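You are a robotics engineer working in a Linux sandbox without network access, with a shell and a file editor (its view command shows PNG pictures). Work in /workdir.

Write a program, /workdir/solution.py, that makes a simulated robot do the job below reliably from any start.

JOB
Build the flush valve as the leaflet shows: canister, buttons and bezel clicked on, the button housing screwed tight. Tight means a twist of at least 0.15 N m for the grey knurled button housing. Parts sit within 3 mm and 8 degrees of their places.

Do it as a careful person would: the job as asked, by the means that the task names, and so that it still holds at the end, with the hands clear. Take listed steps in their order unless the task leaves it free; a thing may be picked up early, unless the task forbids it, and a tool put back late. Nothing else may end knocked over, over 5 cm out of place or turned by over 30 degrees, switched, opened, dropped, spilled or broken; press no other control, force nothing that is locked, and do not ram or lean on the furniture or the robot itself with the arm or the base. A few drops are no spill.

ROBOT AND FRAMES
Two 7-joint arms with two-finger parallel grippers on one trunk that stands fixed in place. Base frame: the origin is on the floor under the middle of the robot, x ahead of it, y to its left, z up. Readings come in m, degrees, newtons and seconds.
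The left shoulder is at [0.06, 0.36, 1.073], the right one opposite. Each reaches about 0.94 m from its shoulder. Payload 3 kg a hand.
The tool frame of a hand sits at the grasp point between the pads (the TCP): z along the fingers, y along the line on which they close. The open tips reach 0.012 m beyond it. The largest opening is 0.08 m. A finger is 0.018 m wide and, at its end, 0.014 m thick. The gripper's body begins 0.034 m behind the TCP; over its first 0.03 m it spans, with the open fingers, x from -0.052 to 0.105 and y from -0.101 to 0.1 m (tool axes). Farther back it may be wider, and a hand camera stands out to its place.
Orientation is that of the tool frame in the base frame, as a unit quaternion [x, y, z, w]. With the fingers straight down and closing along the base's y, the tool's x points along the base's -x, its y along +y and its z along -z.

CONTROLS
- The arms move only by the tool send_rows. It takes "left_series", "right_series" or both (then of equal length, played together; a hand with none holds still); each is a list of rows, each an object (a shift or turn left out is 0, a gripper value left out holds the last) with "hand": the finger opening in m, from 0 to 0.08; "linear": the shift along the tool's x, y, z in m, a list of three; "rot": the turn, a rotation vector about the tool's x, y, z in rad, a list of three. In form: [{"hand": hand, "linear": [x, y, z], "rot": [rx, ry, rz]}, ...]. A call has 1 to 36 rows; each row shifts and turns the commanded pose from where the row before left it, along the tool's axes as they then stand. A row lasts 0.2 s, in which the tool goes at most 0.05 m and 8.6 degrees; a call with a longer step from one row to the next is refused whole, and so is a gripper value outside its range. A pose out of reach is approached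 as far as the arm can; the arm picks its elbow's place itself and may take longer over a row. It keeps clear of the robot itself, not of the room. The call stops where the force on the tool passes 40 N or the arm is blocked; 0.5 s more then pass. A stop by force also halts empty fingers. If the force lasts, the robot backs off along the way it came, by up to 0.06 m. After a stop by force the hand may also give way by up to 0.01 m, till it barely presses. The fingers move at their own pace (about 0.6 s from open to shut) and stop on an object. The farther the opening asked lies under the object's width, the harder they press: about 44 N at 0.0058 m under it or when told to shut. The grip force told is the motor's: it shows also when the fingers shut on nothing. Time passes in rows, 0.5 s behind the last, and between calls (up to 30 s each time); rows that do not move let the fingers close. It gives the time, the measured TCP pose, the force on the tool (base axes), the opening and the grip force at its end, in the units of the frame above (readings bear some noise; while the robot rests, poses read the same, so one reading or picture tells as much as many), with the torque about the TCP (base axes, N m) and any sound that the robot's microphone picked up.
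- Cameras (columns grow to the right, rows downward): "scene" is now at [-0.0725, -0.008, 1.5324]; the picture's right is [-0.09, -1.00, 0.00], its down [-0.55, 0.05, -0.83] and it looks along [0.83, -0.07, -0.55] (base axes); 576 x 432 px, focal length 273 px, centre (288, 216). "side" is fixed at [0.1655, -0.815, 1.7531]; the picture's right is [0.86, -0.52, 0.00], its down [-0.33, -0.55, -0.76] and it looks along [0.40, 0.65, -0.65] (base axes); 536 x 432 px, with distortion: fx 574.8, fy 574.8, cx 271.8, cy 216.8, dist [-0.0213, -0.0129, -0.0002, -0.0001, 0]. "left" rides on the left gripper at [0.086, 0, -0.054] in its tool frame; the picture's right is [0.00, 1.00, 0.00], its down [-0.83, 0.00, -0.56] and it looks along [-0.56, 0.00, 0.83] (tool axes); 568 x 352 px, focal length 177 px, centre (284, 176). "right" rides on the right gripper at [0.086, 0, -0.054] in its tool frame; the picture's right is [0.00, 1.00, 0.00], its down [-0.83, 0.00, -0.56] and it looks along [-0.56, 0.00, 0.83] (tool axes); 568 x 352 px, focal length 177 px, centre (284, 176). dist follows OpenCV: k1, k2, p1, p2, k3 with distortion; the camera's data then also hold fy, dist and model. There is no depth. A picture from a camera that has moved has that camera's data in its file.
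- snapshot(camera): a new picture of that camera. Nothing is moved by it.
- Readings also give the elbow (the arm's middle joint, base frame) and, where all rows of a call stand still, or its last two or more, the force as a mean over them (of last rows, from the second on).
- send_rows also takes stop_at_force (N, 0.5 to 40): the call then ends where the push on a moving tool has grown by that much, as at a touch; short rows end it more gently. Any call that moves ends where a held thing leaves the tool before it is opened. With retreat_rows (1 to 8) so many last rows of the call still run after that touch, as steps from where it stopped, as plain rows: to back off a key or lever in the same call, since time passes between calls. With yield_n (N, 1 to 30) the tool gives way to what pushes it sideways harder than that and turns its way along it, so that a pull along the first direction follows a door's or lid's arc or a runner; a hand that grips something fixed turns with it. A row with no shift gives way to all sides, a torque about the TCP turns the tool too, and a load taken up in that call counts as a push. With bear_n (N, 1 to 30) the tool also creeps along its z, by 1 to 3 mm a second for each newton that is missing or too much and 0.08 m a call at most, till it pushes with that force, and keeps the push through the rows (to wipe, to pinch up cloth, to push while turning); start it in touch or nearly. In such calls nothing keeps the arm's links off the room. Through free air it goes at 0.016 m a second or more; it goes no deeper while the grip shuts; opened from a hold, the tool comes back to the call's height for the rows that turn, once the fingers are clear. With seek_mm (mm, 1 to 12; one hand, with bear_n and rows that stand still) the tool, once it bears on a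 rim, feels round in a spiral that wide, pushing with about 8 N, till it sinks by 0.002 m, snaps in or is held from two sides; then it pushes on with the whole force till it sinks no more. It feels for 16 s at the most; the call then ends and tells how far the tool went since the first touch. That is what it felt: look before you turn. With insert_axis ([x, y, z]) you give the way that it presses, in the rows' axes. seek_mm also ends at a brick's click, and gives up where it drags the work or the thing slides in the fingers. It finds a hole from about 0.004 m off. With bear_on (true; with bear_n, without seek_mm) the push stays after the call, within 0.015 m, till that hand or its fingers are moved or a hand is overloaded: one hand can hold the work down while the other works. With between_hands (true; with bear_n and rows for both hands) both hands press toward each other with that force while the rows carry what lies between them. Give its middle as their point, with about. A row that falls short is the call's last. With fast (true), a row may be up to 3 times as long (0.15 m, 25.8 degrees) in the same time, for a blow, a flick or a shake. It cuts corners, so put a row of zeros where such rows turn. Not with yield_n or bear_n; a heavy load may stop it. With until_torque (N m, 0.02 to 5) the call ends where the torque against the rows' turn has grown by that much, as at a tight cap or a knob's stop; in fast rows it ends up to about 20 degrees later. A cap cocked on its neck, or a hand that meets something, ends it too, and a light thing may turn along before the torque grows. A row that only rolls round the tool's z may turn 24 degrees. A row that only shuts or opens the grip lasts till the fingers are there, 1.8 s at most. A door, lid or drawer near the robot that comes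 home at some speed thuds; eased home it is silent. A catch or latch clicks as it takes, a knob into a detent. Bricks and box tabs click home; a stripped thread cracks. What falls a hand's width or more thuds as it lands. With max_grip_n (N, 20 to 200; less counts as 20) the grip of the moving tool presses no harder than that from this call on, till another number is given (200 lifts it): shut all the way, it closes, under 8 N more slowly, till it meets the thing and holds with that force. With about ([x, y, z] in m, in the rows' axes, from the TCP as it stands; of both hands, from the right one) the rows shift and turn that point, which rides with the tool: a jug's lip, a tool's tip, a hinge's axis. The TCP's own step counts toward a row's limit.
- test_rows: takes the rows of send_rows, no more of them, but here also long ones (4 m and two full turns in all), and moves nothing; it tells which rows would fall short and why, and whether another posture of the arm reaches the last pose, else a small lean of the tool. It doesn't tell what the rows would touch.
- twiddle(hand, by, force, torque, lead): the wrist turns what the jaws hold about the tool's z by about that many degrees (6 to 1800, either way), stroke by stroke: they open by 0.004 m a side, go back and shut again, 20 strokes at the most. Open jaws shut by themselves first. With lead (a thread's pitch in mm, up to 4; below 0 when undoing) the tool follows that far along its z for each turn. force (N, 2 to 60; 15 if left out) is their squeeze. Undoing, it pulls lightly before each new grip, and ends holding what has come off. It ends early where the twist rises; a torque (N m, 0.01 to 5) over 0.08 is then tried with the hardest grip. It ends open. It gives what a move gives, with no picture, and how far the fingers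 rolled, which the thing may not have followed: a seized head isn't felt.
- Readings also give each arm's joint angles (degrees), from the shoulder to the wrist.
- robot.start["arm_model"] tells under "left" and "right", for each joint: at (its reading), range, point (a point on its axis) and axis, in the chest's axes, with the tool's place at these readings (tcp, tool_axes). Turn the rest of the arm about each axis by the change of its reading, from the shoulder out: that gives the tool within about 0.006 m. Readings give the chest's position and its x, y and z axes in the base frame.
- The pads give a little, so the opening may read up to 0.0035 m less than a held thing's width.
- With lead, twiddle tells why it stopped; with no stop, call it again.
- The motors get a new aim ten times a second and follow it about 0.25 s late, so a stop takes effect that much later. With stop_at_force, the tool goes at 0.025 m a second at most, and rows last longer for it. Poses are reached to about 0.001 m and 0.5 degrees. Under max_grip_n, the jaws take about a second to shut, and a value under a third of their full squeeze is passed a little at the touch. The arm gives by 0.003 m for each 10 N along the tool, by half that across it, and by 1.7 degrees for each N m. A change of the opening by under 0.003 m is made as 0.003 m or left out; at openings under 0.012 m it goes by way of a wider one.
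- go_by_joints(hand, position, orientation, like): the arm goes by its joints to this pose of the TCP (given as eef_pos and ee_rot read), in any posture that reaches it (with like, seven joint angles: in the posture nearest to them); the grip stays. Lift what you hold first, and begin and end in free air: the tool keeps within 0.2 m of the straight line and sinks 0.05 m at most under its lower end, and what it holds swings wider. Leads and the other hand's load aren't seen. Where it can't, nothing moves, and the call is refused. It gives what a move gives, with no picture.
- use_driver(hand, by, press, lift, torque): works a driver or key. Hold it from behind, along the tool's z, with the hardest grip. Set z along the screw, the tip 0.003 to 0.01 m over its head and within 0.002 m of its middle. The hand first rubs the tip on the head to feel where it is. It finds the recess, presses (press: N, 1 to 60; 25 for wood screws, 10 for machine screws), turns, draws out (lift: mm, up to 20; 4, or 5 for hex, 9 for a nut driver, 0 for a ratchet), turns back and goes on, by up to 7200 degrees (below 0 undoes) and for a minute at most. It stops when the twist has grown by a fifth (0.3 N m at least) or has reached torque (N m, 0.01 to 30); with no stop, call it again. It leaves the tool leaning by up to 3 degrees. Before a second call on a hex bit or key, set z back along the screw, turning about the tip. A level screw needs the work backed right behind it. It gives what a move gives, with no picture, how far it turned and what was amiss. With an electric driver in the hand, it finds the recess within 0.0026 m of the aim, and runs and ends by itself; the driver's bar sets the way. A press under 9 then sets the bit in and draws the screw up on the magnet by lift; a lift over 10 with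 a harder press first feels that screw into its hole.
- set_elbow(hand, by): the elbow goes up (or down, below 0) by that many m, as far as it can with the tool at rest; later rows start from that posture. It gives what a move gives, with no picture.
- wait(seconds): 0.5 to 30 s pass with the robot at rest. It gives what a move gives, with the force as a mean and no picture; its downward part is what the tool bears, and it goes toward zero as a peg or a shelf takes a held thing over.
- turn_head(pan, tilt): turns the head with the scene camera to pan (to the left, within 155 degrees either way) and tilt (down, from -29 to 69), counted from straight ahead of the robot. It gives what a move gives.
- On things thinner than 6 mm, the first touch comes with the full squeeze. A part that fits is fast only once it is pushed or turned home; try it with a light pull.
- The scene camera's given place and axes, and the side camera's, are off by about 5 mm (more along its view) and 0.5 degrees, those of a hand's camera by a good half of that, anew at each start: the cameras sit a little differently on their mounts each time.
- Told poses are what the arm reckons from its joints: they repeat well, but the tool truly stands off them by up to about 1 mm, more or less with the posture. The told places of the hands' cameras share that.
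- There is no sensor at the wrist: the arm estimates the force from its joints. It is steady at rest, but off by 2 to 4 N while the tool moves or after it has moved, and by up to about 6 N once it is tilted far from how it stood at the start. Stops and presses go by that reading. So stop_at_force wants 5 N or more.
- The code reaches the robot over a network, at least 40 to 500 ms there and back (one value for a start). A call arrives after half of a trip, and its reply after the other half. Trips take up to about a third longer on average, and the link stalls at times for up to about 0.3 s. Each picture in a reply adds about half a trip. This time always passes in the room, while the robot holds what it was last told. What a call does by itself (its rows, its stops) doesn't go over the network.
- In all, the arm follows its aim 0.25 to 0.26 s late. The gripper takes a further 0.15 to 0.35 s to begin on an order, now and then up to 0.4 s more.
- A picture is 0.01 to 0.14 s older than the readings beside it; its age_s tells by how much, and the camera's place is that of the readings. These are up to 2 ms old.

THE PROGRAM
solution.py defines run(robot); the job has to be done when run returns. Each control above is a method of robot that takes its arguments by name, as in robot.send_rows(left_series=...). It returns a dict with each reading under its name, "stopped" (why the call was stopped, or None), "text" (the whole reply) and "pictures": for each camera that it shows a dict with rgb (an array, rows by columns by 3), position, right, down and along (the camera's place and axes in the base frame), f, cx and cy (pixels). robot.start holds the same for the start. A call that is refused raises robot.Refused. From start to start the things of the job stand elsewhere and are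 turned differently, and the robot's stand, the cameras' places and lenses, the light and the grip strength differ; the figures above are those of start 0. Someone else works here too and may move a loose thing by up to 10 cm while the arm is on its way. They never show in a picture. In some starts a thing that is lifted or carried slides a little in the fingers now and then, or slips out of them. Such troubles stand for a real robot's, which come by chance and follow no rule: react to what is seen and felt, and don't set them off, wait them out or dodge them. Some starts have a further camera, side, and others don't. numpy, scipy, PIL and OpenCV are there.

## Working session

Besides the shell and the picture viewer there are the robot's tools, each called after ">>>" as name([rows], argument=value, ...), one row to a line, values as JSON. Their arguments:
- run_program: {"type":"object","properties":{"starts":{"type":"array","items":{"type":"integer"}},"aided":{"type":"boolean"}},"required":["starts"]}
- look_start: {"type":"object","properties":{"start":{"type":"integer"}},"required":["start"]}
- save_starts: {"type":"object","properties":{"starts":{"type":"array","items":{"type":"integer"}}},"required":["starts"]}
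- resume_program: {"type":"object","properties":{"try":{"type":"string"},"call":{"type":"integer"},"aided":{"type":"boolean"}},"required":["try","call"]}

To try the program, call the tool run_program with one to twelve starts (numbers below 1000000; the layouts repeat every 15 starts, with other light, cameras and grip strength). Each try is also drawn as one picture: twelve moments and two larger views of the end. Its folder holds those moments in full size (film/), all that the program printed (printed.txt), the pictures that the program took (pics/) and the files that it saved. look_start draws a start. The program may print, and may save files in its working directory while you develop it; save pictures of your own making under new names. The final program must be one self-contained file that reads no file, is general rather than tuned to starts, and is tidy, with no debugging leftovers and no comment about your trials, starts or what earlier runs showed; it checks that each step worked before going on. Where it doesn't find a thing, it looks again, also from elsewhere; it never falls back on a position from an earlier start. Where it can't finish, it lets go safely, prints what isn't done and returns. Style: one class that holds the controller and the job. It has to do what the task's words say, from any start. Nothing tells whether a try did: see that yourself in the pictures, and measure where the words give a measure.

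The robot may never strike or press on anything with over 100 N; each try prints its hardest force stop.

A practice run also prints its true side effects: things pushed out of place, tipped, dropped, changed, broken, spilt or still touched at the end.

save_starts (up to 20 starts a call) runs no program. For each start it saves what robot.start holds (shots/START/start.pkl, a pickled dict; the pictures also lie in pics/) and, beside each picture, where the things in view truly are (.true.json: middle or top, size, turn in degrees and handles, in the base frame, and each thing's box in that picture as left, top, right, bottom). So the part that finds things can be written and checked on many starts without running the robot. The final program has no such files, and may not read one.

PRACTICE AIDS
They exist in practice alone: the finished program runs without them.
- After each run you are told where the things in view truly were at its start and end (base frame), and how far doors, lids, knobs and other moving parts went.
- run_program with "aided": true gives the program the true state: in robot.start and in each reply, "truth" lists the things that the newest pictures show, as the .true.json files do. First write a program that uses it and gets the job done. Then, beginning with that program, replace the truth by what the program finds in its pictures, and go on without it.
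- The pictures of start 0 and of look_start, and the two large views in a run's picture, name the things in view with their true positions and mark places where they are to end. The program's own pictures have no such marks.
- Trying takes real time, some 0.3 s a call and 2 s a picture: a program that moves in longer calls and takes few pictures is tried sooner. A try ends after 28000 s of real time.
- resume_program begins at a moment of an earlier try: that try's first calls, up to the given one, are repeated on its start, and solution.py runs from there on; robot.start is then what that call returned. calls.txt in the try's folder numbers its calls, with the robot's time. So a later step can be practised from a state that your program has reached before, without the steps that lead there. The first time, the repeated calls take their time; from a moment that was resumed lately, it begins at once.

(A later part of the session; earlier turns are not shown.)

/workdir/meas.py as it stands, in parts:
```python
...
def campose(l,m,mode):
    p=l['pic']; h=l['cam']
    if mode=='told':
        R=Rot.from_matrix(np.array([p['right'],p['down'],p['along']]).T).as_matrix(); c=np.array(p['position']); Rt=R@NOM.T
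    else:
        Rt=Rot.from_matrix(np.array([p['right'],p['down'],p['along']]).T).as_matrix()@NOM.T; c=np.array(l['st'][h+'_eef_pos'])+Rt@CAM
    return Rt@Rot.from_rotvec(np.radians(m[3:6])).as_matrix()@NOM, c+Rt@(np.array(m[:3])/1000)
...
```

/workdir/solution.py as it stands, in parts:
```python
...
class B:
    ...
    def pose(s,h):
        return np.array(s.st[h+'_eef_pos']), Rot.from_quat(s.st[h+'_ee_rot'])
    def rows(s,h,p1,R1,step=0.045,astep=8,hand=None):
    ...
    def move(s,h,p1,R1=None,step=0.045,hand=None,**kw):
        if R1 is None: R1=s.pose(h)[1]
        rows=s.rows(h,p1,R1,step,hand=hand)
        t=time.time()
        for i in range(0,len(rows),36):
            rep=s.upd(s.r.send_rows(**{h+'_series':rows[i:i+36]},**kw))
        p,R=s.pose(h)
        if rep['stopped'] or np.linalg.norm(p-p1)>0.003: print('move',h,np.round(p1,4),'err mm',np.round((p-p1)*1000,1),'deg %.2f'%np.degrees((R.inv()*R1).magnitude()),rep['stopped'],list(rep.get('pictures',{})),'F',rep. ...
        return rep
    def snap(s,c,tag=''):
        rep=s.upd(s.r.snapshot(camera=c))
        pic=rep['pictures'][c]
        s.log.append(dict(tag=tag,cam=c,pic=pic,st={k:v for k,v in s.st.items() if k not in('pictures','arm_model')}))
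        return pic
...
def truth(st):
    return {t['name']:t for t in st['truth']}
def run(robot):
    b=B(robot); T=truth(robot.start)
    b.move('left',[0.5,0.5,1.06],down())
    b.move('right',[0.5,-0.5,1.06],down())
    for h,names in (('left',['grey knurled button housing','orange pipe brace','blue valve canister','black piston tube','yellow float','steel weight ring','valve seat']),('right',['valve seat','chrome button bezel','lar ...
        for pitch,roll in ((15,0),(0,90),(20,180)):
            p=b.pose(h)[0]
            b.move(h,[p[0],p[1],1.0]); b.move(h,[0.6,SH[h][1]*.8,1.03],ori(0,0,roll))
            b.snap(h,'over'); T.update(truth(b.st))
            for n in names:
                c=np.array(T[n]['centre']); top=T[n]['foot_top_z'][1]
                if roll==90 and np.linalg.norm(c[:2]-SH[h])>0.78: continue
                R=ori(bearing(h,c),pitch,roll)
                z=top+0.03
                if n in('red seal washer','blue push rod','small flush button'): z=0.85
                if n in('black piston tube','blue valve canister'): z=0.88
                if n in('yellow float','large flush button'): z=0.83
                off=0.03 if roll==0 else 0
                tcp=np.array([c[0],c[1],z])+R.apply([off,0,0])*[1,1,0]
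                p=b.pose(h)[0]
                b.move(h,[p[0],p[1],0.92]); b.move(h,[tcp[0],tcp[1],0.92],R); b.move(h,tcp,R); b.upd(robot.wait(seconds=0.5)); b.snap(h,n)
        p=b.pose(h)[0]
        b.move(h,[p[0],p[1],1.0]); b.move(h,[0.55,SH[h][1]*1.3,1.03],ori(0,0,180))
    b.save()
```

View /tmp/a.png

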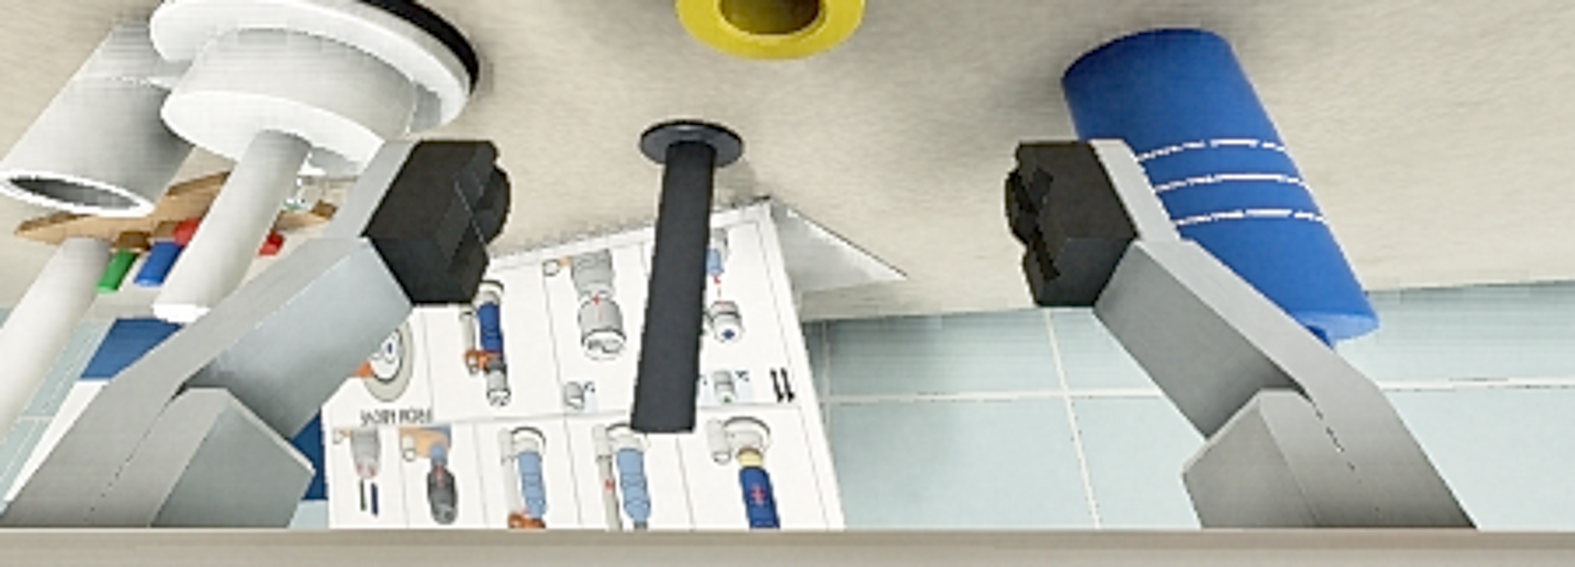

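```bash
mkdir -p /workdir/src && cd /workdir/src && cat > a_head.py <<'E'
"""Builds the dual flush valve of the leaflet with two arms and their hand cameras."""
from types import SimpleNamespace

import cv2
import numpy as np
from scipy.spatial.transform import Rotation

MM = 0.001
TABLE = 0.74
UP = np.array([0.0, 0.0, 1.0])
HANDS = ('left', 'right')

# The robot. SENSE is the sign of the last joint's turn when the hand turns left.
SHOULDER = {'left': np.array([0.06, 0.36, 1.073]), 'right': np.array([0.06, -0.36, 1.073])}
SENSE = {'left': 1, 'right': -1}
ARM_SPAN, WRIST_BACK, WRIST_SIDE = 0.719, 0.207, 0.088
FINGERS_DOWN = np.diag([-1.0, 1.0, -1.0])
CAMERA_PLACE = np.array([0.086, 0.0, -0.054])
CAMERA_AXES = Rotation.from_matrix([[0, -0.8274, -0.5616], [1, 0, 0], [0, -0.5616, 0.8274]]).as_matrix()

# Parts as upright cylinders in mm: x, y, radius (below 0: a bore), foot, top, and the edges
# that show well in a picture (t: top rim, b: bottom rim, s: the two sides).
SHAPES = {
    'seat': [(0, 0, 46.3, 0, 11, 't'), (0, 0, 31, 11, 35, 'ts'), (0, 0, 6.5, 35, 84, 's'),
             (0, 0, 6.0, 84, 84.6, 't'), (58, 0, 18.9, 0, 50, 'ts'), (58, 0, -15.2, 20, 50, 't')],
    'washer': [(0, 0, 23, 0, 6, 'tb'), (0, 0, -7.3, 0, 6, '')],
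    'tube': [(0, 0, 23.3, 0, 3.5, 'tb'), (0, 0, 11.3, 3.5, 104, 'ts'), (0, 0, -7.3, 0, 104, '')],
    'float': [(0, 0, 22.4, 0, 32, 'tsb'), (0, 0, -12.7, 0, 32, 't')],
    'ring': [(0, 0, 18.6, 0, 10, 't'), (0, 0, -13.3, 0, 10, 't')],
    'canister': [(0, 0, 28.8, 0, 85, 'tsb'), (0, 0, 16.5, 85, 112, 'ts'), (0, 0, -12.3, 0, 112, 't')],
    'pipe': [(0, 0, 15, 0, 125, 'tsb'), (0, 0, -11.5, 0, 125, 't')],
    'brace': [(-29, 0, 22.5, 0, 10, 't'), (29, 0, 22.5, 0, 10, 't'), (-15, 0, 22.5, 0, 10, ''),
              (0, 0, 22.5, 0, 10, ''), (15, 0, 22.5, 0, 10, ''), (-29, 0, -17, 0, 10, 't'),
              (29, 0, -17, 0, 10, 't')],
    'housing': [(0, 0, 27.3, 0, 22, 'sb'), (0, 0, 24, 22, 40, 'ts'), (-9.5, 0, -6.8, 25, 40, 't'),
                (13.5, 0, -5.3, 25, 40, 't')],
    'green rod': [(0, 0, 4.7, 0, 30, 'ts')],
    'blue rod': [(0, 0, 6.2, 0, 30, 'ts')],
    'small button': [(0, 0, 8.2, 0, 17, 't'), (0, 0, 2.8, 17, 18, 't')],
    'large button': [(0, 0, 11.9, 0, 17, 't'), (0, 0, 4.3, 17, 18, 't')],
    'bezel': [(0, 0, 27.2, 0, 33, 't'), (-9.5, 0, -12.1, 0, 33, 't'), (13.5, 0, -8.7, 0, 33, 't')],
    'board': [(x, 0, 30, 0, 8, '') for x in range(-75, 76, 25)],
}
CYLINDERS = {name: np.array([c[:5] for c in shape], float) * MM for name, shape in SHAPES.items()}


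def pose(p, R=None):
    """The 4 x 4 matrix of a place and a turn."""
    T = np.eye(4)
    T[:3, 3] = p
    if R is not None:
        T[:3, :3] = R
    return T


def apply(T, points):
    return np.asarray(points) @ T[:3, :3].T + T[:3, 3]


def invert(T):
    return pose(-T[:3, :3].T @ T[:3, 3], T[:3, :3].T)


def shifted(T, by):
    return pose(T[:3, 3] + by, T[:3, :3])


def turn(rotvec):
    return Rotation.from_rotvec(rotvec).as_matrix()


def yawed(degrees):
    return turn(UP * np.radians(degrees))


def yaw_of(T):
    return np.degrees(np.arctan2(T[1, 0], T[0, 0]))


def tilt_of(T):
    return np.degrees(np.arccos(np.clip(T[2, 2], -1, 1)))


def wrap(degrees, period=360):
    return (degrees + period / 2) % period - period / 2


def hand_axes(heading, pitch=0.0):
    """Fingers down, the camera looking along the heading, the tips leaning that way by pitch."""
    return yawed(heading) @ turn([0, -np.radians(pitch), 0]) @ FINGERS_DOWN


def bearing(hand, p):
    return np.degrees(np.arctan2(p[1] - SHOULDER[hand][1], p[0] - SHOULDER[hand][0]))


def wrist_roll(hand, T):
    """About what the last joint reads at this tool pose."""
    heading = np.degrees(np.arctan2(-T[0, 1], T[1, 1]))
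    return wrap(SENSE[hand] * (heading - bearing(hand, T[:3, 3])) + 45) - 45


def heading_of(hand, T):
    """The hand's heading, counted the way round that the last joint permits."""
    return bearing(hand, T[:3, 3]) + SENSE[hand] * wrist_roll(hand, T)


def spare_reach(hand, T):
    """How much the arm could still stretch at this tool pose."""
    d = (SHOULDER[hand] - T[:3, 3]) @ T[:3, :3] + [0, 0, WRIST_BACK]
    return ARM_SPAN - np.hypot(d[2], np.hypot(d[0], d[1]) - WRIST_SIDE)


def grid(xs, ys, zs):
    return np.stack(np.meshgrid(xs, ys, zs), -1).reshape(-1, 3)


def gripper_points(opening):
    """Points on the fingers, the body and the camera, in the tool frame."""
    finger = np.vstack([grid([-9, -3, 3, 9], [0, 7, 14], [12, 3, -6]),
                        grid([-10.5, 0, 10.5], [2, 11, 20], [-15]),
                        grid([-10.5, 0, 10.5], [2, 14, 26], [-26])]) * MM + [0, opening / 2, 0]
    body = np.vstack([grid(np.linspace(-52, 36, 9), np.linspace(-101, 101, 19), [-34]),
                      grid([-52, 36], np.linspace(-101, 101, 11), [-55, -80, -105]),
                      grid(np.linspace(47, 105, 6), np.linspace(-30, 30, 6), [-34]),
                      grid([105], np.linspace(-30, 30, 5), [-50, -65, -80]),
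                      grid([-60, 60], [-45, 0, 45], [-130, -170, -210])]) * MM
    return np.vstack([finger, finger * [1, -1, 1], body])


def inside_gripper(points, opening):
    x, y, z = np.abs(points[..., 0]), np.abs(points[..., 1]) - opening / 2, points[..., 2]
    finger = (x < 0.0115) & (z < 0.0135) & (y > -0.002) & (y < 0.016 + 0.3 * (0.012 - z))
    return finger | ((z < -0.032) & (x < 0.03))


def inside_part(name, points):
    """Which points, given in the part's frame, lie in its material."""
    solid = np.zeros(points.shape[:-1], bool)
    for x, y, r, foot, top in CYLINDERS[name]:
        within = (points[..., 0] - x) ** 2 + (points[..., 1] - y) ** 2 < (r - 0.15 * MM) ** 2
        slack = 0.05 * MM if r < 0 else -0.05 * MM
        within &= (points[..., 2] > foot - abs(slack)) & (points[..., 2] < top + slack)
        solid = solid | within if r > 0 else solid & ~within
    return solid


def height_of(name):
    return CYLINDERS[name][:, 4].max()


def radius_of(name):
    c = CYLINDERS[name]
    return (np.hypot(c[:, 0], c[:, 1]) + c[:, 2]).max()


def hull_points(name):
    """Points on the rims of a part, in its frame."""
    a = np.radians(np.arange(0, 360, 30))
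    return np.vstack([np.c_[x + r * np.cos(a), y + r * np.sin(a), np.full(12, z)]
                      for x, y, r, foot, top in CYLINDERS[name] if r > 0 for z in (foot, top)])


def outline(name, eye):
    """Points and tangents of a part's edges as seen from eye, all in the part's frame."""
    points, tangents, outside = [], [], []
    for (x, y, r, foot, top), (*_, edges) in zip(CYLINDERS[name], SHAPES[name]):
        count = int(np.clip(abs(r) / MM * 3.5, 20, 64))
        a = (np.arange(count) + 0.3) * 2 * np.pi / count
        rings = [(a, np.full(count, z), dz) for z, dz, e in ((foot, 1, 'b'), (top, -1, 't')) if e in edges]
        away = np.hypot(eye[0] - x, eye[1] - y)
        if 's' in edges and away > 1.05 * r:
            z = np.linspace(foot, top, int(np.clip((top - foot) / MM / 2, 8, 30)) + 2)[1:-1]
            toward = np.arctan2(eye[1] - y, eye[0] - x)
            rings += [(np.full(len(z), toward + side * np.arccos(r / away)), z, 0) for side in (-1, 1)]
        for a, z, dz in rings:
            radial = np.c_[np.cos(a), np.sin(a), 0 * a]
            points.append(np.c_[x + 0 * z, y + 0 * z, z] + abs(r) * radial)
            tangents.append(np.cross(UP, radial) if dz else np.tile(UP, (len(z), 1)))
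            outside.append(points[-1] + (np.sign(r) * radial + dz * UP) * 0.3 * MM)
    real = ~inside_part(name, np.vstack(outside))
    return np.vstack(points)[real], np.vstack(tangents)[real]


def edge_offsets(image, pixels, normals, window):
    """How far along each normal the best edge within the window lies, and its contrast."""
    s = np.arange(-window - 1, window + 1.01, 0.25)
    along = normals[:, ::-1] * [1, -1]
    profile = 0
    for side in (-1, 0, 1):
        at = (pixels[:, None] + normals[:, None] * s[:, None] + side * along[:, None]).astype(np.float32)
        profile = profile + cv2.remap(image, at[..., 0], at[..., 1], cv2.INTER_CUBIC) / 3
    slope, s = np.linalg.norm(profile[:, 4:] - profile[:, :-4], axis=2), s[2:-2]
    peaks = slope[:, 1:-1] * ((slope[:, 1:-1] >= slope[:, :-2]) & (slope[:, 1:-1] > slope[:, 2:]))
    i = np.arange(len(pixels))
    j = (np.sqrt(peaks) * np.exp(-(s[1:-1] / window) ** 2)).argmax(1) + 1
    a, b, c = slope[i, j - 1], slope[i, j], slope[i, j + 1]
    return s[j] + np.clip(0.125 * (a - c) / np.minimum(a - 2 * b + c, -1e-6), -0.25, 0.25), peaks[i, j - 1]

E
cat > b_robot.py <<'E'

class Trouble(Exception):
    """A step did not work."""


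class ValveBuilder:
    def __init__(self, robot):
        self.robot = robot
        self.reading = dict(robot.start)
        self.sounds = []
        self.aim = {hand: self.read_pose(hand) for hand in HANDS}
        self.offset = {hand: np.zeros(3) for hand in HANDS}
        self.mount = {hand: pose(CAMERA_PLACE, CAMERA_AXES) for hand in HANDS}
        self.held = {hand: None for hand in HANDS}
        self.world = {}
        self.leaflet = None
        self.built = []

    # ------------------------------------------------------------------ moving

    def call(self, control, **arguments):
        reply = getattr(self.robot, control)(**arguments)
        self.reading.update(reply)
        self.sounds += [str(value) for key, value in reply.items() if 'sound' in key]
        return reply

    def read_pose(self, hand):
        R = Rotation.from_quat(self.reading[hand + '_ee_rot']).as_matrix()
        return pose(self.reading[hand + '_eef_pos'], R)

    def tool(self, hand):
        """The measured tool pose, in the frame that this hand's camera reports in."""
        return shifted(self.read_pose(hand), self.offset[hand])

    def opening(self, hand):
        return self.reading[hand + '_gripper_width']

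    def push(self, hand):
        """The upward force on the tool."""
        return self.reading[hand + '_contact_force'][2]

    def path(self, hand, start, goal, step):
        """Evenly spaced poses from start to goal, the wrist going round the way that it can."""
        first, last = heading_of(hand, start), heading_of(hand, goal)
        lean = yawed(-first) @ start[:3, :3]
        swing = Rotation.from_matrix(yawed(-last) @ goal[:3, :3] @ lean.T).as_rotvec()
        shift = goal[:3, 3] - start[:3, 3]
        angle = np.hypot(last - first, np.degrees(np.linalg.norm(swing)))
        count = int(max(1, np.ceil(np.linalg.norm(shift) / step), np.ceil(angle / 8)))
        return [pose(start[:3, 3] + s * shift, yawed(first + s * (last - first)) @ turn(s * swing) @ lean)
                for s in np.arange(1, count + 1) / count]

    def move(self, hand, *goals, step=0.04, opening=None, rest=1, **options):
        """Takes the tool through the goals on straight lines. Returns why it stopped, or None."""
        poses = [self.aim[hand]]
        for goal in goals:
            poses += self.path(hand, poses[-1], shifted(goal, -self.offset[hand]), step)
            poses += poses[-1:]
        poses = poses[:-1] + poses[-1:] * rest
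        rows = []
        for before, after in zip(poses, poses[1:]):
            change = invert(before) @ after
            rows.append({'linear': change[:3, 3].tolist(),
                         'rot': Rotation.from_matrix(change[:3, :3]).as_rotvec().tolist()})
        if opening is not None:
            rows[0]['hand'] = float(opening)
        for first in range(0, len(rows), 36):
            stopped = self.call('send_rows', **{hand + '_series': rows[first:first + 36]}, **options)['stopped']
            if stopped:
                self.aim[hand] = self.read_pose(hand)
                return stopped
        self.aim[hand] = poses[-1]
        miss = invert(self.read_pose(hand)) @ poses[-1]
        if np.linalg.norm(miss[:3, 3]) > 0.008 or Rotation.from_matrix(miss[:3, :3]).magnitude() > 0.04:
            self.aim[hand] = self.read_pose(hand)
            return 'fell short'
        return None

    def go(self, hand, *goals, **options):
        """A move through free air."""
        stopped = self.move(hand, *goals, **options)
        if stopped:
            raise Trouble(f'the {hand} arm stopped: {stopped}')

    def aimed(self, hand):
        return shifted(self.aim[hand], self.offset[hand])

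    def set_fingers(self, hand, opening):
        self.call('send_rows', **{hand + '_series': [{'hand': float(np.clip(opening, 0, 0.08))}, {}]})

    def clearance(self, points, skip=()):
        """The least gap between these points and the known things, each as a column on the table."""
        gap = 1.0
        for name, T in self.world.items():
            if name in skip or np.linalg.norm(points[:, :2] - T[:2, 3], axis=1).min() > 0.15:
                continue
            for x, y, r, foot, top in CYLINDERS[name]:
                if r > 0:
                    ends = apply(T, [[x, y, foot], [x, y, top]])
                    for end in ends[1:] if tilt_of(T) < 10 else np.linspace(*ends, 6) + UP * r:
                        side = np.linalg.norm(points[:, :2] - end[:2], axis=1) - r
                        over = points[:, 2] - end[2]
                        apart = np.hypot(np.maximum(side, 0), np.maximum(over, 0))
                        gap = min(gap, np.where(apart > 0, apart, np.maximum(side, over)).min())
        if self.leaflet is not None:
            q = apply(invert(self.leaflet), points)
            gap = min(gap, np.maximum.reduce([np.abs(q[:, 1]) - 0.21, 0.342 * q[:, 2] - 0.94 * q[:, 0],
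                                              q[:, 2] - 0.265]).min() - 0.004)
        return gap

    def bulk(self, hand, opening=None):
        """Points of the gripper and of what it holds, in the tool frame."""
        points = gripper_points(self.opening(hand) if opening is None else opening)
        held = self.held[hand]
        return np.vstack([points, apply(held.pose, hull_points(held.name))]) if held else points

    def travel(self, hand, goal, opening=None, rest=1):
        """Goes to the goal by way of a height that clears everything between."""
        start = self.aimed(hand)
        points = self.bulk(hand) if opening is None else np.vstack([self.bulk(hand), self.bulk(hand, opening)])

        def free(a, b, margin):
            return all(self.clearance(apply(T, points)) > margin for T in self.path(hand, a, b, 0.015))

        ends = min(self.clearance(apply(T, points)) for T in (start, goal))
        if ends > 0.004 and free(start, goal, min(0.015, ends - 0.001)):
            return self.go(hand, goal, opening=opening, rest=rest)
        for z in np.arange(max(start[2, 3], goal[2, 3]), 1.15, 0.015):
            over = [shifted(T, UP * (z - T[2, 3])) for T in (start, goal)]
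            if free(*over, 0.015):
                return self.go(hand, *over, goal, opening=opening, rest=rest)
        raise Trouble(f'no free way for the {hand} arm')

    def park(self, hand):
        p = SHOULDER[hand] + [0.48, 0.06 * SENSE[hand], -0.08]
        if np.linalg.norm(self.aimed(hand)[:3, 3] - p) > 0.01:
            self.travel(hand, pose(p, hand_axes(bearing(hand, p))), rest=0)

    # ------------------------------------------------------------------ seeing

    def snap(self, hand):
        picture = self.call('snapshot', camera=hand)['pictures'][hand]
        axes = Rotation.from_matrix(np.array([picture[k] for k in ('right', 'down', 'along')]).T).as_matrix()
        tool = pose(picture['position'], axes) @ invert(pose(CAMERA_PLACE, CAMERA_AXES))
        self.offset[hand] += 0.6 * (tool[:3, 3] - self.tool(hand)[:3, 3])
        return SimpleNamespace(hand=hand, tool=tool, f=picture['f'], opening=self.opening(hand),
                               centre=np.array([picture['cx'], picture['cy']]) - 0.5, rgb=picture['rgb'],
                               image=cv2.GaussianBlur(picture['rgb'].astype(np.float32), (0, 0), 0.6))

    def camera(self, view):
        return view.tool @ self.mount[view.hand]

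    def project(self, view, points):
        q = apply(invert(self.camera(view)), points)
        return q[..., :2] / np.maximum(q[..., 2:], 1e-3) * view.f + view.centre

    def in_sight(self, view, points, things):
        """Which points are in the picture with neither the gripper nor one of the things before them."""
        pixels = self.project(view, points)
        seen = np.all((pixels > 4) & (pixels < np.array(view.rgb.shape[1::-1]) - 5), axis=1)
        rays = self.camera(view)[:3, 3] - points
        length = np.linalg.norm(rays, axis=1, keepdims=True)
        steps = np.r_[np.arange(0.7, 8, 0.9), np.arange(8, 40, 2), np.arange(40, 200, 4)] * MM
        trail = points[:, None] + np.minimum(steps / length, 1)[..., None] * rays[:, None]
        for name, T in things.items():
            middle = apply(T, UP * height_of(name) / 2) - points
            along = np.clip((middle * rays).sum(1, keepdims=True) / length ** 2, 0, 1)
            near = seen & (np.linalg.norm(middle - along * rays, axis=1) < radius_of(name) + height_of(name) / 2)
            if near.any():
                seen[near] = ~inside_part(name, apply(invert(T), trail[near])).any(1)
        close = np.arange(0.02, 0.15, 0.002) / length
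        trail = points[:, None] + np.maximum(1 - close, 0)[..., None] * rays[:, None]
        return seen & ~inside_gripper(apply(invert(view.tool), trail), view.opening).any(1)

    def things_in(self, view):
        held = self.held[view.hand]
        return {**self.world, held.name: view.tool @ held.pose} if held else dict(self.world)

    def edges_of(self, view, name, T):
        """The points and tangents of the part's edges that this view shows, in the part's frame."""
        points, tangents = outline(name, apply(invert(T), self.camera(view)[:3, 3]))
        seen = self.in_sight(view, apply(T, points), {**self.things_in(view), name: T})
        return points[seen], tangents[seen]

    def match(self, view, T, edges, window):
        """For each edge point: its place, its miss in pixels, the contrast, and pixels per m of shift."""
        points = apply(T, edges[0])
        pixels = self.project(view, points)
        tangents = self.project(view, apply(T, edges[0] + 1e-4 * edges[1])) - pixels
        normals = tangents[:, ::-1] * [1, -1] / (np.linalg.norm(tangents, axis=1, keepdims=True) + 1e-9)
        miss, contrast = edge_offsets(view.image, pixels, normals, window)
        camera = self.camera(view)
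        depth = (points - camera[:3, 3]) @ camera[:3, 2]
        slope = np.c_[normals * view.f, -(normals * (pixels - view.centre)).sum(1)] / depth[:, None]
        return points, miss, contrast, slope @ camera[:3, :3].T

    @staticmethod
    def weights(miss, contrast, window):
        return np.clip((contrast - 3) / 15, 0, 1) / (1 + (miss / max(0.35, window / 4)) ** 2) ** 2

    def fit(self, name, T, views, spread, windows=(5, 3, 2, 1.5, 1.5), in_hand=False, anchor=None):
        """Refines a part's pose on its edges in the views; in_hand: the pose is in the tool frame.

        spread: how far it may be from the anchor along (mm) and about (degrees) its frame's x, y, z.
        Returns the pose and the share of its edges that were found there."""
        anchor = T if anchor is None else anchor
        prior = np.diag(1 / (np.array(spread, float) * np.repeat([MM, np.pi / 180], 3) + 1e-7) ** 2)
        frames = [view.tool if in_hand else np.eye(4) for view in views]
        pivot = UP * height_of(name) / 2
        found = total = 0
        for round_, window in enumerate(windows):
            if round_ % 2 == 0:
                edges = [self.edges_of(view, name, frame @ T) for view, frame in zip(views, frames)]
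            off = np.r_[apply(T, pivot) - apply(anchor, pivot),
                        Rotation.from_matrix(T[:3, :3] @ anchor[:3, :3].T).as_rotvec()]
            normal, pull = prior.copy(), -prior @ off
            found = total = 0
            for view, frame, edge in zip(views, frames, edges):
                if len(edge[0]):
                    points, miss, contrast, slope = self.match(view, frame @ T, edge, window)
                    lever = np.cross(points - apply(frame @ T, pivot), slope)
                    jacobian = np.c_[slope @ frame[:3, :3], lever @ frame[:3, :3]]
                    weighted = jacobian.T * self.weights(miss, contrast, window)
                    normal, pull = normal + weighted @ jacobian, pull + weighted @ miss
                    found += ((np.abs(miss) < 0.7) & (contrast > 5)).sum()
                    total += len(miss)
            change = np.linalg.solve(normal, pull)
            T = pose(apply(T, pivot) + change[:3], turn(change[3:]) @ T[:3, :3]) @ pose(-pivot)
        return T, found / max(total, 20)

    def calibrate(self, hand, views, names, windows=(4, 3, 2, 1.5, 1.5)):
        """Refines the camera's mount together with the places of the named parts."""
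        count = 6 + 3 * len(names)
        prior = np.diag(1 / np.r_[[5 * MM] * 3, [0.008] * 3, [3 * MM, 3 * MM, 0.05] * len(names)] ** 2)
        for window in windows:
            normal, pull = prior.copy(), np.zeros(count)
            for k, name in enumerate(names):
                T = self.world[name]
                for view in views:
                    edge = self.edges_of(view, name, T)
                    if len(edge[0]):
                        points, miss, contrast, slope = self.match(view, T, edge, window)
                        jacobian = np.zeros((len(miss), count))
                        jacobian[:, :3] = -slope @ view.tool[:3, :3]
                        jacobian[:, 3:6] = -np.cross(points - self.camera(view)[:3, 3], slope) @ view.tool[:3, :3]
                        jacobian[:, 6 + 3 * k:9 + 3 * k] = np.c_[slope[:, :2], np.cross(points - T[:3, 3], slope)[:, 2]]
                        weighted = jacobian.T * self.weights(miss, contrast, window)
                        normal, pull = normal + weighted @ jacobian, pull + weighted @ miss
            change = np.linalg.solve(normal, pull)
            mount = self.mount[hand]
            self.mount[hand] = pose(mount[:3, 3] + change[:3], turn(change[3:6]) @ mount[:3, :3])
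            for name, (dx, dy, angle) in zip(names, change[6:].reshape(-1, 3)):
                T = self.world[name]
                self.world[name] = pose(T[:3, 3] + [dx, dy, 0], turn(UP * angle) @ T[:3, :3])

    def survey_views(self, hand):
        """Pictures of this hand's half of the table: the wrist spun on one spot, then shifted."""
        p = np.array([0.68, 0.19 * SENSE[hand], TABLE + 0.175])
        views = []
        for shift, roll in (((-0.06, 0.08, 0.03), 0), ((0, 0, 0), -180), ((0, 0, 0), -90), ((0, 0, 0), 0),
                            ((0, 0, 0), 90), ((0.07, -0.07, 0.01), 0)):
            q = p + np.array(shift) * [1, SENSE[hand], 1]
            goal = pose(q, hand_axes(bearing(hand, q) + SENSE[hand] * roll))
            self.go(hand, goal, opening=0.08, rest=2)
            views.append(self.snap(hand))
        return views
E
cat > dev.py <<'E'

# ---------------------------------------------------------------- development harness
import pickle, time, zlib, base64, traceback
np.set_printoptions(precision=2, suppress=True, linewidth=170)
NAMES={'valve seat':'seat','red seal washer':'washer','black piston tube':'tube','yellow float':'float','steel weight ring':'ring','white overflow pipe':'pipe','orange pipe brace':'brace','blue push rod':'blue rod','green push rod':'green rod','blue valve canister':'canister','grey knurled button housing':'housing','large flush button':'large button','small flush button':'small button','chrome button bezel':'bezel','valve parts board':'board'}
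def true_poses(truth):
    out={}
    for t in truth or []:
        if t['name'] in NAMES:
            n=NAMES[t['name']]; R=yawed(t['yaw']); p=np.array([*t['centre'][:2],t['foot_top_z'][0]])
            if n=='seat': p-=R@[0.015,0,0]
            out[n]=pose(p,R)
    return out
def ps(T): return '%s yaw %.1f tilt %.2f'%(T[:3,3]*1000,yaw_of(T),tilt_of(T))
class Dev(ValveBuilder):
    def __init__(s,robot):
        s.ncall=0; s.trace=[]; s.tiles=[]; s.truth={}; s.views=[]
        super().__init__(robot); s.truth.update(true_poses(robot.start.get('truth')))
    def log(s,*a): print('[%d %.0fs]'%(s.ncall,s.reading['clock']),*a)
    def call(s,control,**kw):
        rep=super().call(control,**kw); s.ncall+=1
        s.truth.update(true_poses(rep.get('truth')))
        s.trace.append((s.ncall,control,{k:(v if 'series' not in k else len(v)) for k,v in kw.items()},rep['text'],rep.get('truth')))
        known=('stopped','text','clock','truth','pictures','taken','chest position','chest axes','head pan, tilt')
        extra={k:v for k,v in rep.items() if k not in known and not any(k.endswith(e) for e in('_eef_pos','_ee_rot','_contact_force','_moment','_gripper_width','_grasp_force','_joint angles','_elbow',"z of"))}
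        if extra or rep['stopped']: s.log('  >>',rep['stopped'] or '',extra or '')
        return rep
    def snap(s,hand):
        v=super().snap(hand); v.n=s.ncall
        s.views.append(dict(n=v.n,hand=hand,tool=v.tool,f=v.f,opening=v.opening,centre=v.centre,mount=s.mount[hand].copy(),world=dict(s.world),held=None if not s.held[hand] else (s.held[hand].name,s.held[hand].pose.copy()),truth=dict(s.truth)))
        return v
    def fit(s,name,T,views,spread,*a,**kw):
        out=super().fit(name,T,views,spread,*a,**kw)
        s.trace.append((s.ncall,'fit',dict(name=name,T=T,views=[v.n for v in views],spread=spread,a=a,kw=kw,out=out,world=dict(s.world),mount=dict(s.mount),held={h:x and (x.name,x.pose.copy()) for h,x in s.held.items()}),'',None))
        return out
    def state(s): return {k:getattr(s,k) for k in('aim','offset','mount','held','world','leaflet','built','truth')}
    def checkpoint(s,tag):
        pickle.dump(s.state(),open('state_%d.pkl'%s.ncall,'wb')); s.log('== checkpoint',tag)
    def restore(s,blob):
        for k,v in pickle.loads(base64.b64decode(blob)).items(): setattr(s,k,v)
    def dump(s):
        pickle.dump(dict(trace=s.trace,views=s.views),open('trace.pkl','wb'))
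E
cat > x1.py <<'E'

def run(robot):
    b=Dev(robot)
    try:
        for hand in HANDS: b.go(hand,pose(SHOULDER[hand]+[0.48,0.06*SENSE[hand],-0.08],hand_axes(0)))
        for hand in HANDS:
            b.survey_views(hand); b.go(hand,pose(SHOULDER[hand]+[0.48,0.06*SENSE[hand],-0.08],hand_axes(0)))
    finally: b.dump()
E
cat a_head.py b_robot.py dev.py x1.py > ../solution.py; cd ..; python3 -c "import solution"
```

```text
(no output)
```

>>> run_program(starts=[7,16,27,41], aided=true)

```text
start 7: the program ran to its end; ended at 56 s after 28 calls; force stops 0; side effects: none; picture: runs/006_start7/film.png
truly, at the start (base frame, m): valve seat middle [0.785, -0.039, 0.782], turned -95.0 degrees; red seal washer middle [0.833, -0.24, 0.761], turned -115.0 degrees; black piston tube middle [0.871, 0.073, 0.792], turned -84.0 degrees; yellow float middle [0.66, 0.067, 0.756], turned -69.0 degrees; steel weight ring middle [0.577, 0.099, 0.745], turned -63.0 degrees; white overflow pipe middle [0.774, -0.367, 0.81], turned -115.0 degrees; orange pipe brace middle [0.767, 0.316, 0.745], turned -82.0 degrees; blue push rod middle [0.81, -0.29, 0.763], turned -115.0 degrees; green push rod middle [0.793, -0.326, 0.763], turned -115.0 degrees; blue valve canister middle [0.917, 0.17, 0.796], turned -79.0 degrees; grey knurled button housing middle [0.596, 0.233, 0.76], turned -90.0 degrees; large flush button middle [0.638, -0.074, 0.749], turned -76.0 degrees; small flush button middle [0.783, -0.169, 0.749], turned -83.0 degrees; chrome button bezel middle [0.644, -0.154, 0.756], turned -50.0 degrees; valve parts board middle [0.804, -0.303, 0.755], turned -115.0 degrees
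truly, at the end (base frame, m): valve seat middle [0.785, -0.039, 0.782], turned -95.0 degrees; red seal washer middle [0.833, -0.24, 0.761], turned -115.0 degrees; black piston tube middle [0.871, 0.073, 0.792], turned -84.0 degrees; yellow float middle [0.66, 0.067, 0.756], turned -69.0 degrees; steel weight ring middle [0.577, 0.099, 0.745], turned -63.0 degrees; white overflow pipe middle [0.774, -0.367, 0.81], turned -115.0 degrees; orange pipe brace middle [0.767, 0.316, 0.745], turned -82.0 degrees; blue push rod middle [0.81, -0.29, 0.763], turned -115.0 degrees; green push rod middle [0.793, -0.326, 0.763], turned -115.0 degrees; blue valve canister middle [0.917, 0.17, 0.796], turned -79.0 degrees; grey knurled button housing middle [0.596, 0.233, 0.76], turned -90.0 degrees; large flush button middle [0.638, -0.074, 0.749], turned -76.0 degrees; small flush button middle [0.783, -0.169, 0.749], turned -83.0 degrees; chrome button bezel middle [0.644, -0.154, 0.756], turned -50.0 degrees; valve parts board middle [0.804, -0.303, 0.755], turned -115.0 degrees
[3 6s]   >>  {'left_mean force': [0.44, 0.16, -0.03], 'right_mean force': [0.8, 0.06, 0.77]}
[5 12s]   >>  {'left_mean force': [0.77, 2.7, -1.95], 'right_mean force': [0.49, -0.38, 1.13]}
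[7 16s]   >>  {'left_mean force': [-0.62, 1.45, 0.39], 'right_mean force': [1.2, -0.9, 0.09]}
[9 19s]   >>  {'left_mean force': [-0.31, -0.51, -0.69], 'right_mean force': [0.68, -0.41, 0.7]}
[11 23s]   >>  {'left_mean force': [-0.47, 1.76, -0.95], 'right_mean force': [0.65, -0.57, 0.56]}
[13 27s]   >>  {'left_mean force': [0.08, 0.45, -0.84], 'right_mean force': [0.42, -0.6, 0.64]}
[16 32s]   >>  {'left_mean force': [1.13, 1.04, 0.97], 'right_mean force': [0.72, 0.61, 0.13]}
[18 38s]   >>  {'left_mean force': [1.06, 0.68, 0.26], 'right_mean force': [0.44, -0.24, 1.23]}
[20 42s]   >>  {'left_mean force': [0.93, 1.58, -0.55], 'right_mean force': [0.16, 0.11, 1.28]}
[22 46s]   >>  {'left_mean force': [1.05, 1.97, -0.28], 'right_mean force': [0.31, 0.29, 0.69]}
[24 49s]   >>  {'left_mean force': [0.93, 1.76, -0.4], 'right_mean force': [0.01, 0.05, 0.78]}
[26 53s]   >>  {'left_mean force': [0.42, 2.39, -0.31], 'right_mean force': [0.08, -0.4, 0.2]}

start 16: the program ran to its end; ended at 53 s after 28 calls; force stops 0; side effects: none; picture: runs/006_start16/film.png
truly, at the start (base frame, m): valve seat middle [0.749, -0.016, 0.782], turned -57.0 degrees; red seal washer middle [0.801, -0.245, 0.761], turned -94.0 degrees; black piston tube middle [0.932, 0.15, 0.792], turned -123.0 degrees; yellow float middle [0.712, 0.119, 0.756], turned -93.0 degrees; steel weight ring middle [0.624, 0.054, 0.745], turned -52.0 degrees; white overflow pipe middle [0.792, -0.385, 0.81], turned -94.0 degrees; orange pipe brace middle [0.724, 0.266, 0.745], turned -121.0 degrees; blue push rod middle [0.798, -0.3, 0.763], turned -94.0 degrees; green push rod middle [0.795, -0.34, 0.763], turned -94.0 degrees; blue valve canister middle [0.827, 0.283, 0.796], turned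 -67.0 degrees; grey knurled button housing middle [0.581, 0.314, 0.76], turned -75.0 degrees; large flush button middle [0.834, -0.134, 0.749], turned -76.0 degrees; small flush button middle [0.673, -0.238, 0.749], turned -90.0 degrees; chrome button bezel middle [0.586, -0.119, 0.756], turned -84.0 degrees; valve parts board middle [0.797, -0.315, 0.755], turned -94.0 degrees
truly, at the end (base frame, m): valve seat middle [0.749, -0.016, 0.782], turned -57.0 degrees; red seal washer middle [0.801, -0.245, 0.761], turned -94.0 degrees; black piston tube middle [0.932, 0.15, 0.792], turned -123.0 degrees; yellow float middle [0.712, 0.119, 0.756], turned -93.0 degrees; steel weight ring middle [0.624, 0.054, 0.745], turned -52.0 degrees; white overflow pipe middle [0.792, -0.385, 0.81], turned -94.0 degrees; orange pipe brace middle [0.724, 0.266, 0.745], turned -121.0 degrees; blue push rod middle [0.798, -0.3, 0.763], turned -94.0 degrees; green push rod middle [0.795, -0.34, 0.763], turned -94.0 degrees; blue valve canister middle [0.827, 0.283, 0.796], turned -67.0 degrees; grey knurled button housing middle [0.581, 0.314, 0.76], turned -75.0 degrees; large flush button middle [0.834, -0.134, 0.749], turned -76.0 degrees; small flush button middle [0.673, -0.238, 0.749], turned -90.0 degrees; chrome button bezel middle [0.586, -0.119, 0.756], turned -84.0 degrees; valve parts board middle [0.797, -0.315, 0.755], turned -94.0 degrees
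[3 6s]   >>  {'left_mean force': [0.99, -1.84, 1.2], 'right_mean force': [0.62, 1.26, -0.6]}
[5 12s]   >>  {'left_mean force': [0.3, 0.14, 0.81], 'right_mean force': [-0.18, 1.22, -0.52]}
[7 15s]   >>  {'left_mean force': [0.29, -0.49, 1.75], 'right_mean force': [-0.04, 1.87, -0.66]}
[9 18s]   >>  {'left_mean force': [0.87, -1.32, 2.23], 'right_mean force': [0.01, 1.99, -0.7]}
[11 22s]   >>  {'left_mean force': [0.88, -1.04, 1.75], 'right_mean force': [0.22, 2.11, -0.62]}
[13 25s]   >>  {'left_mean force': [1.05, -1.0, 1.39], 'right_mean force': [-0.22, 0.93, 0.1]}
[16 30s]   >>  {'left_mean force': [1.23, -1.85, 0.61], 'right_mean force': [0.28, 1.23, 0.13]}
[18 36s]   >>  {'left_mean force': [0.95, -1.34, 1.38], 'right_mean force': [0.22, 0.76, 0.16]}
[20 39s]   >>  {'left_mean force': [0.97, -1.09, 1.37], 'right_mean force': [0.72, 1.55, 0.38]}
[22 43s]   >>  {'left_mean force': [0.81, -0.98, 1.33], 'right_mean force': [1.53, 1.09, -0.51]}
[24 46s]   >>  {'left_mean force': [0.82, -0.99, 1.32], 'right_mean force': [-0.06, 1.31, -0.2]}
[26 50s]   >>  {'left_mean force': [0.33, -1.43, 1.78], 'right_mean force': [0.72, 0.44, -0.2]}

start 27: the program ran to its end; ended at 57 s after 28 calls; force stops 0; side effects: none; picture: runs/006_start27/film.png
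truly, at the start (base frame, m): valve seat middle [0.702, 0.007, 0.782], turned -123.0 degrees; red seal washer middle [0.813, -0.242, 0.761], turned -71.0 degrees; black piston tube middle [0.835, 0.076, 0.792], turned -89.0 degrees; yellow float middle [0.722, 0.171, 0.756], turned -104.0 degrees; steel weight ring middle [0.623, 0.134, 0.745], turned -68.0 degrees; white overflow pipe middle [0.857, -0.374, 0.81], turned -71.0 degrees; orange pipe brace middle [0.797, 0.3, 0.745], turned -97.0 degrees; blue push rod middle [0.83, -0.294, 0.763], turned -71.0 degrees; green push rod middle [0.843, -0.332, 0.763], turned -71.0 degrees; blue valve canister middle [0.931, 0.239, 0.796], turned -93.0 degrees; grey knurled button housing middle [0.586, 0.283, 0.76], turned -105.0 degrees; large flush button middle [0.837, -0.116, 0.749], turned -105.0 degrees; small flush button middle [0.657, -0.216, 0.749], turned -99.0 degrees; chrome button bezel middle [0.588, -0.24, 0.756], turned -127.0 degrees; valve parts board middle [0.835, -0.308, 0.755], turned -71.0 degrees
truly, at the end (base frame, m): valve seat middle [0.702, 0.007, 0.782], turned -123.0 degrees; red seal washer middle [0.813, -0.242, 0.761], turned -71.0 degrees; black piston tube middle [0.835, 0.076, 0.792], turned -89.0 degrees; yellow float middle [0.722, 0.171, 0.756], turned -104.0 degrees; steel weight ring middle [0.623, 0.134, 0.745], turned -68.0 degrees; white overflow pipe middle [0.857, -0.374, 0.81], turned -71.0 degrees; orange pipe brace middle [0.797, 0.3, 0.745], turned -97.0 degrees; blue push rod middle [0.83, -0.294, 0.763], turned -71.0 degrees; green push rod middle [0.843, -0.332, 0.763], turned -71.0 degrees; blue valve canister middle [0.931, 0.239, 0.796], turned -93.0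 degrees; grey knurled button housing middle [0.586, 0.283, 0.76], turned -105.0 degrees; large flush button middle [0.837, -0.116, 0.749], turned -105.0 degrees; small flush button middle [0.657, -0.216, 0.749], turned -99.0 degrees; chrome button bezel middle [0.588, -0.24, 0.756], turned -127.0 degrees; valve parts board middle [0.835, -0.308, 0.755], turned -71.0 degrees
[3 6s]   >>  {'left_mean force': [-0.98, -0.32, 0.55], 'right_mean force': [1.19, -1.81, 0.12]}
[5 12s]   >>  {'left_mean force': [-1.02, -0.87, -0.09], 'right_mean force': [0.95, -1.72, 0.07]}
[7 16s]   >>  {'left_mean force': [-0.96, -0.03, -0.92], 'right_mean force': [0.48, -1.22, 0.69]}
[9 20s]   >>  {'left_mean force': [-0.27, -0.85, 0.31], 'right_mean force': [0.4, -1.24, 0.73]}
[11 24s]   >>  {'left_mean force': [-0.05, -0.18, -0.35], 'right_mean force': [0.56, -1.08, 0.61]}
[13 27s]   >>  {'left_mean force': [-0.49, -0.28, 0.91], 'right_mean force': [-0.13, -1.02, 0.87]}
[16 33s]   >>  {'left_mean force': [-0.04, -0.5, 0.56], 'right_mean force': [0.09, -1.08, 0.87]}
[18 39s]   >>  {'left_mean force': [0.13, 0.35, 0.15], 'right_mean force': [-1.3, 0.15, 0.18]}
[20 43s]   >>  {'left_mean force': [-0.16, 0.77, 0.34], 'right_mean force': [-1.65, -0.1, 0.04]}
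[22 46s]   >>  {'left_mean force': [-0.21, 0.92, 0.65], 'right_mean force': [-0.15, -2.63, -0.43]}
[24 50s]   >>  {'left_mean force': [-0.36, -0.07, 0.44], 'right_mean force': [-1.07, 1.13, -0.54]}
[26 54s]   >>  {'left_mean force': [-0.17, -0.36, -0.05], 'right_mean force': [-2.07, -1.0, 1.62]}

start 41: the program ran to its end; ended at 57 s after 28 calls; force stops 0; side effects: none; picture: runs/006_start41/film.png
truly, at the start (base frame, m): valve seat middle [0.753, -0.025, 0.782], turned -85.0 degrees; red seal washer middle [0.809, -0.182, 0.761], turned -87.0 degrees; black piston tube middle [0.86, 0.153, 0.792], turned -86.0 degrees; yellow float middle [0.634, 0.073, 0.756], turned -128.0 degrees; steel weight ring middle [0.579, 0.195, 0.745], turned -58.0 degrees; white overflow pipe middle [0.817, -0.322, 0.81], turned -87.0 degrees; orange pipe brace middle [0.719, 0.29, 0.745], turned -108.0 degrees; blue push rod middle [0.812, -0.237, 0.763], turned -87.0 degrees; green push rod middle [0.815, -0.277, 0.763], turned -87.0 degrees; blue valve canister middle [0.816, 0.279, 0.796], turned -120.0 degrees; grey knurled button housing middle [0.62, 0.326, 0.76], turned -82.0 degrees; large flush button middle [0.688, -0.188, 0.749], turned -78.0 degrees; small flush button middle [0.618, -0.1, 0.749], turned -109.0 degrees; chrome button bezel middle [0.618, -0.258, 0.756], turned -94.0 degrees; valve parts board middle [0.813, -0.252, 0.755], turned -87.0 degrees
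truly, at the end (base frame, m): valve seat middle [0.753, -0.025, 0.782], turned -85.0 degrees; red seal washer middle [0.809, -0.182, 0.761], turned -87.0 degrees; black piston tube middle [0.86, 0.153, 0.792], turned -86.0 degrees; yellow float middle [0.634, 0.073, 0.756], turned -128.0 degrees; steel weight ring middle [0.579, 0.195, 0.745], turned -58.0 degrees; white overflow pipe middle [0.817, -0.322, 0.81], turned -87.0 degrees; orange pipe brace middle [0.719, 0.29, 0.745], turned -108.0 degrees; blue push rod middle [0.812, -0.237, 0.763], turned -87.0 degrees; green push rod middle [0.815, -0.277, 0.763], turned -87.0 degrees; blue valve canister middle [0.816, 0.279, 0.796], turned -120.0 degrees; grey knurled button housing middle [0.62, 0.326, 0.76], turned -82.0 degrees; large flush button middle [0.688, -0.188, 0.749], turned -78.0 degrees; small flush button middle [0.618, -0.1, 0.749], turned -109.0 degrees; chrome button bezel middle [0.618, -0.258, 0.756], turned -94.0 degrees; valve parts board middle [0.813, -0.252, 0.755], turned -87.0 degrees
[3 6s]   >>  {'left_mean force': [1.02, -0.17, -1.44], 'right_mean force': [0.91, -1.08, -1.36]}
[5 12s]   >>  {'left_mean force': [0.06, 0.95, -0.05], 'right_mean force': [-0.05, -1.15, -1.34]}
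[7 16s]   >>  {'left_mean force': [0.31, 0.17, -0.26], 'right_mean force': [-0.32, -1.24, -1.28]}
[9 20s]   >>  {'left_mean force': [0.43, 1.07, -0.12], 'right_mean force': [-0.42, -1.2, -1.32]}
[11 23s]   >>  {'left_mean force': [-0.37, 0.35, -0.53], 'right_mean force': [-0.3, -1.31, -1.19]}
[13 27s]   >>  {'left_mean force': [1.07, -0.15, 0.05], 'right_mean force': [1.14, -1.28, -1.3]}
[16 32s]   >>  {'left_mean force': [-0.09, 0.02, -0.14], 'right_mean force': [0.6, -1.21, -0.48]}
[18 39s]   >>  {'left_mean force': [0.11, -0.18, -0.01], 'right_mean force': [1.37, -2.28, 0.13]}
[20 42s]   >>  {'left_mean force': [0.09, -0.31, -0.04], 'right_mean force': [-0.02, -2.51, 0.35]}
[22 46s]   >>  {'left_mean force': [0.25, -0.45, 0.05], 'right_mean force': [-0.64, -1.97, -0.59]}
[24 50s]   >>  {'left_mean force': [0.29, 0.01, 0.28], 'right_mean force': [0.1, -1.95, -1.11]}
[26 54s]   >>  {'left_mean force': [0.36, 0.15, 0.21], 'right_mean force': [0.17, -1.84, 0.43]}
```

```bash
ls /workdir/runs
```

```text
002_start6
003_start3
004_start1
005_start4
006_start16
006_start27
006_start41
006_start7
```

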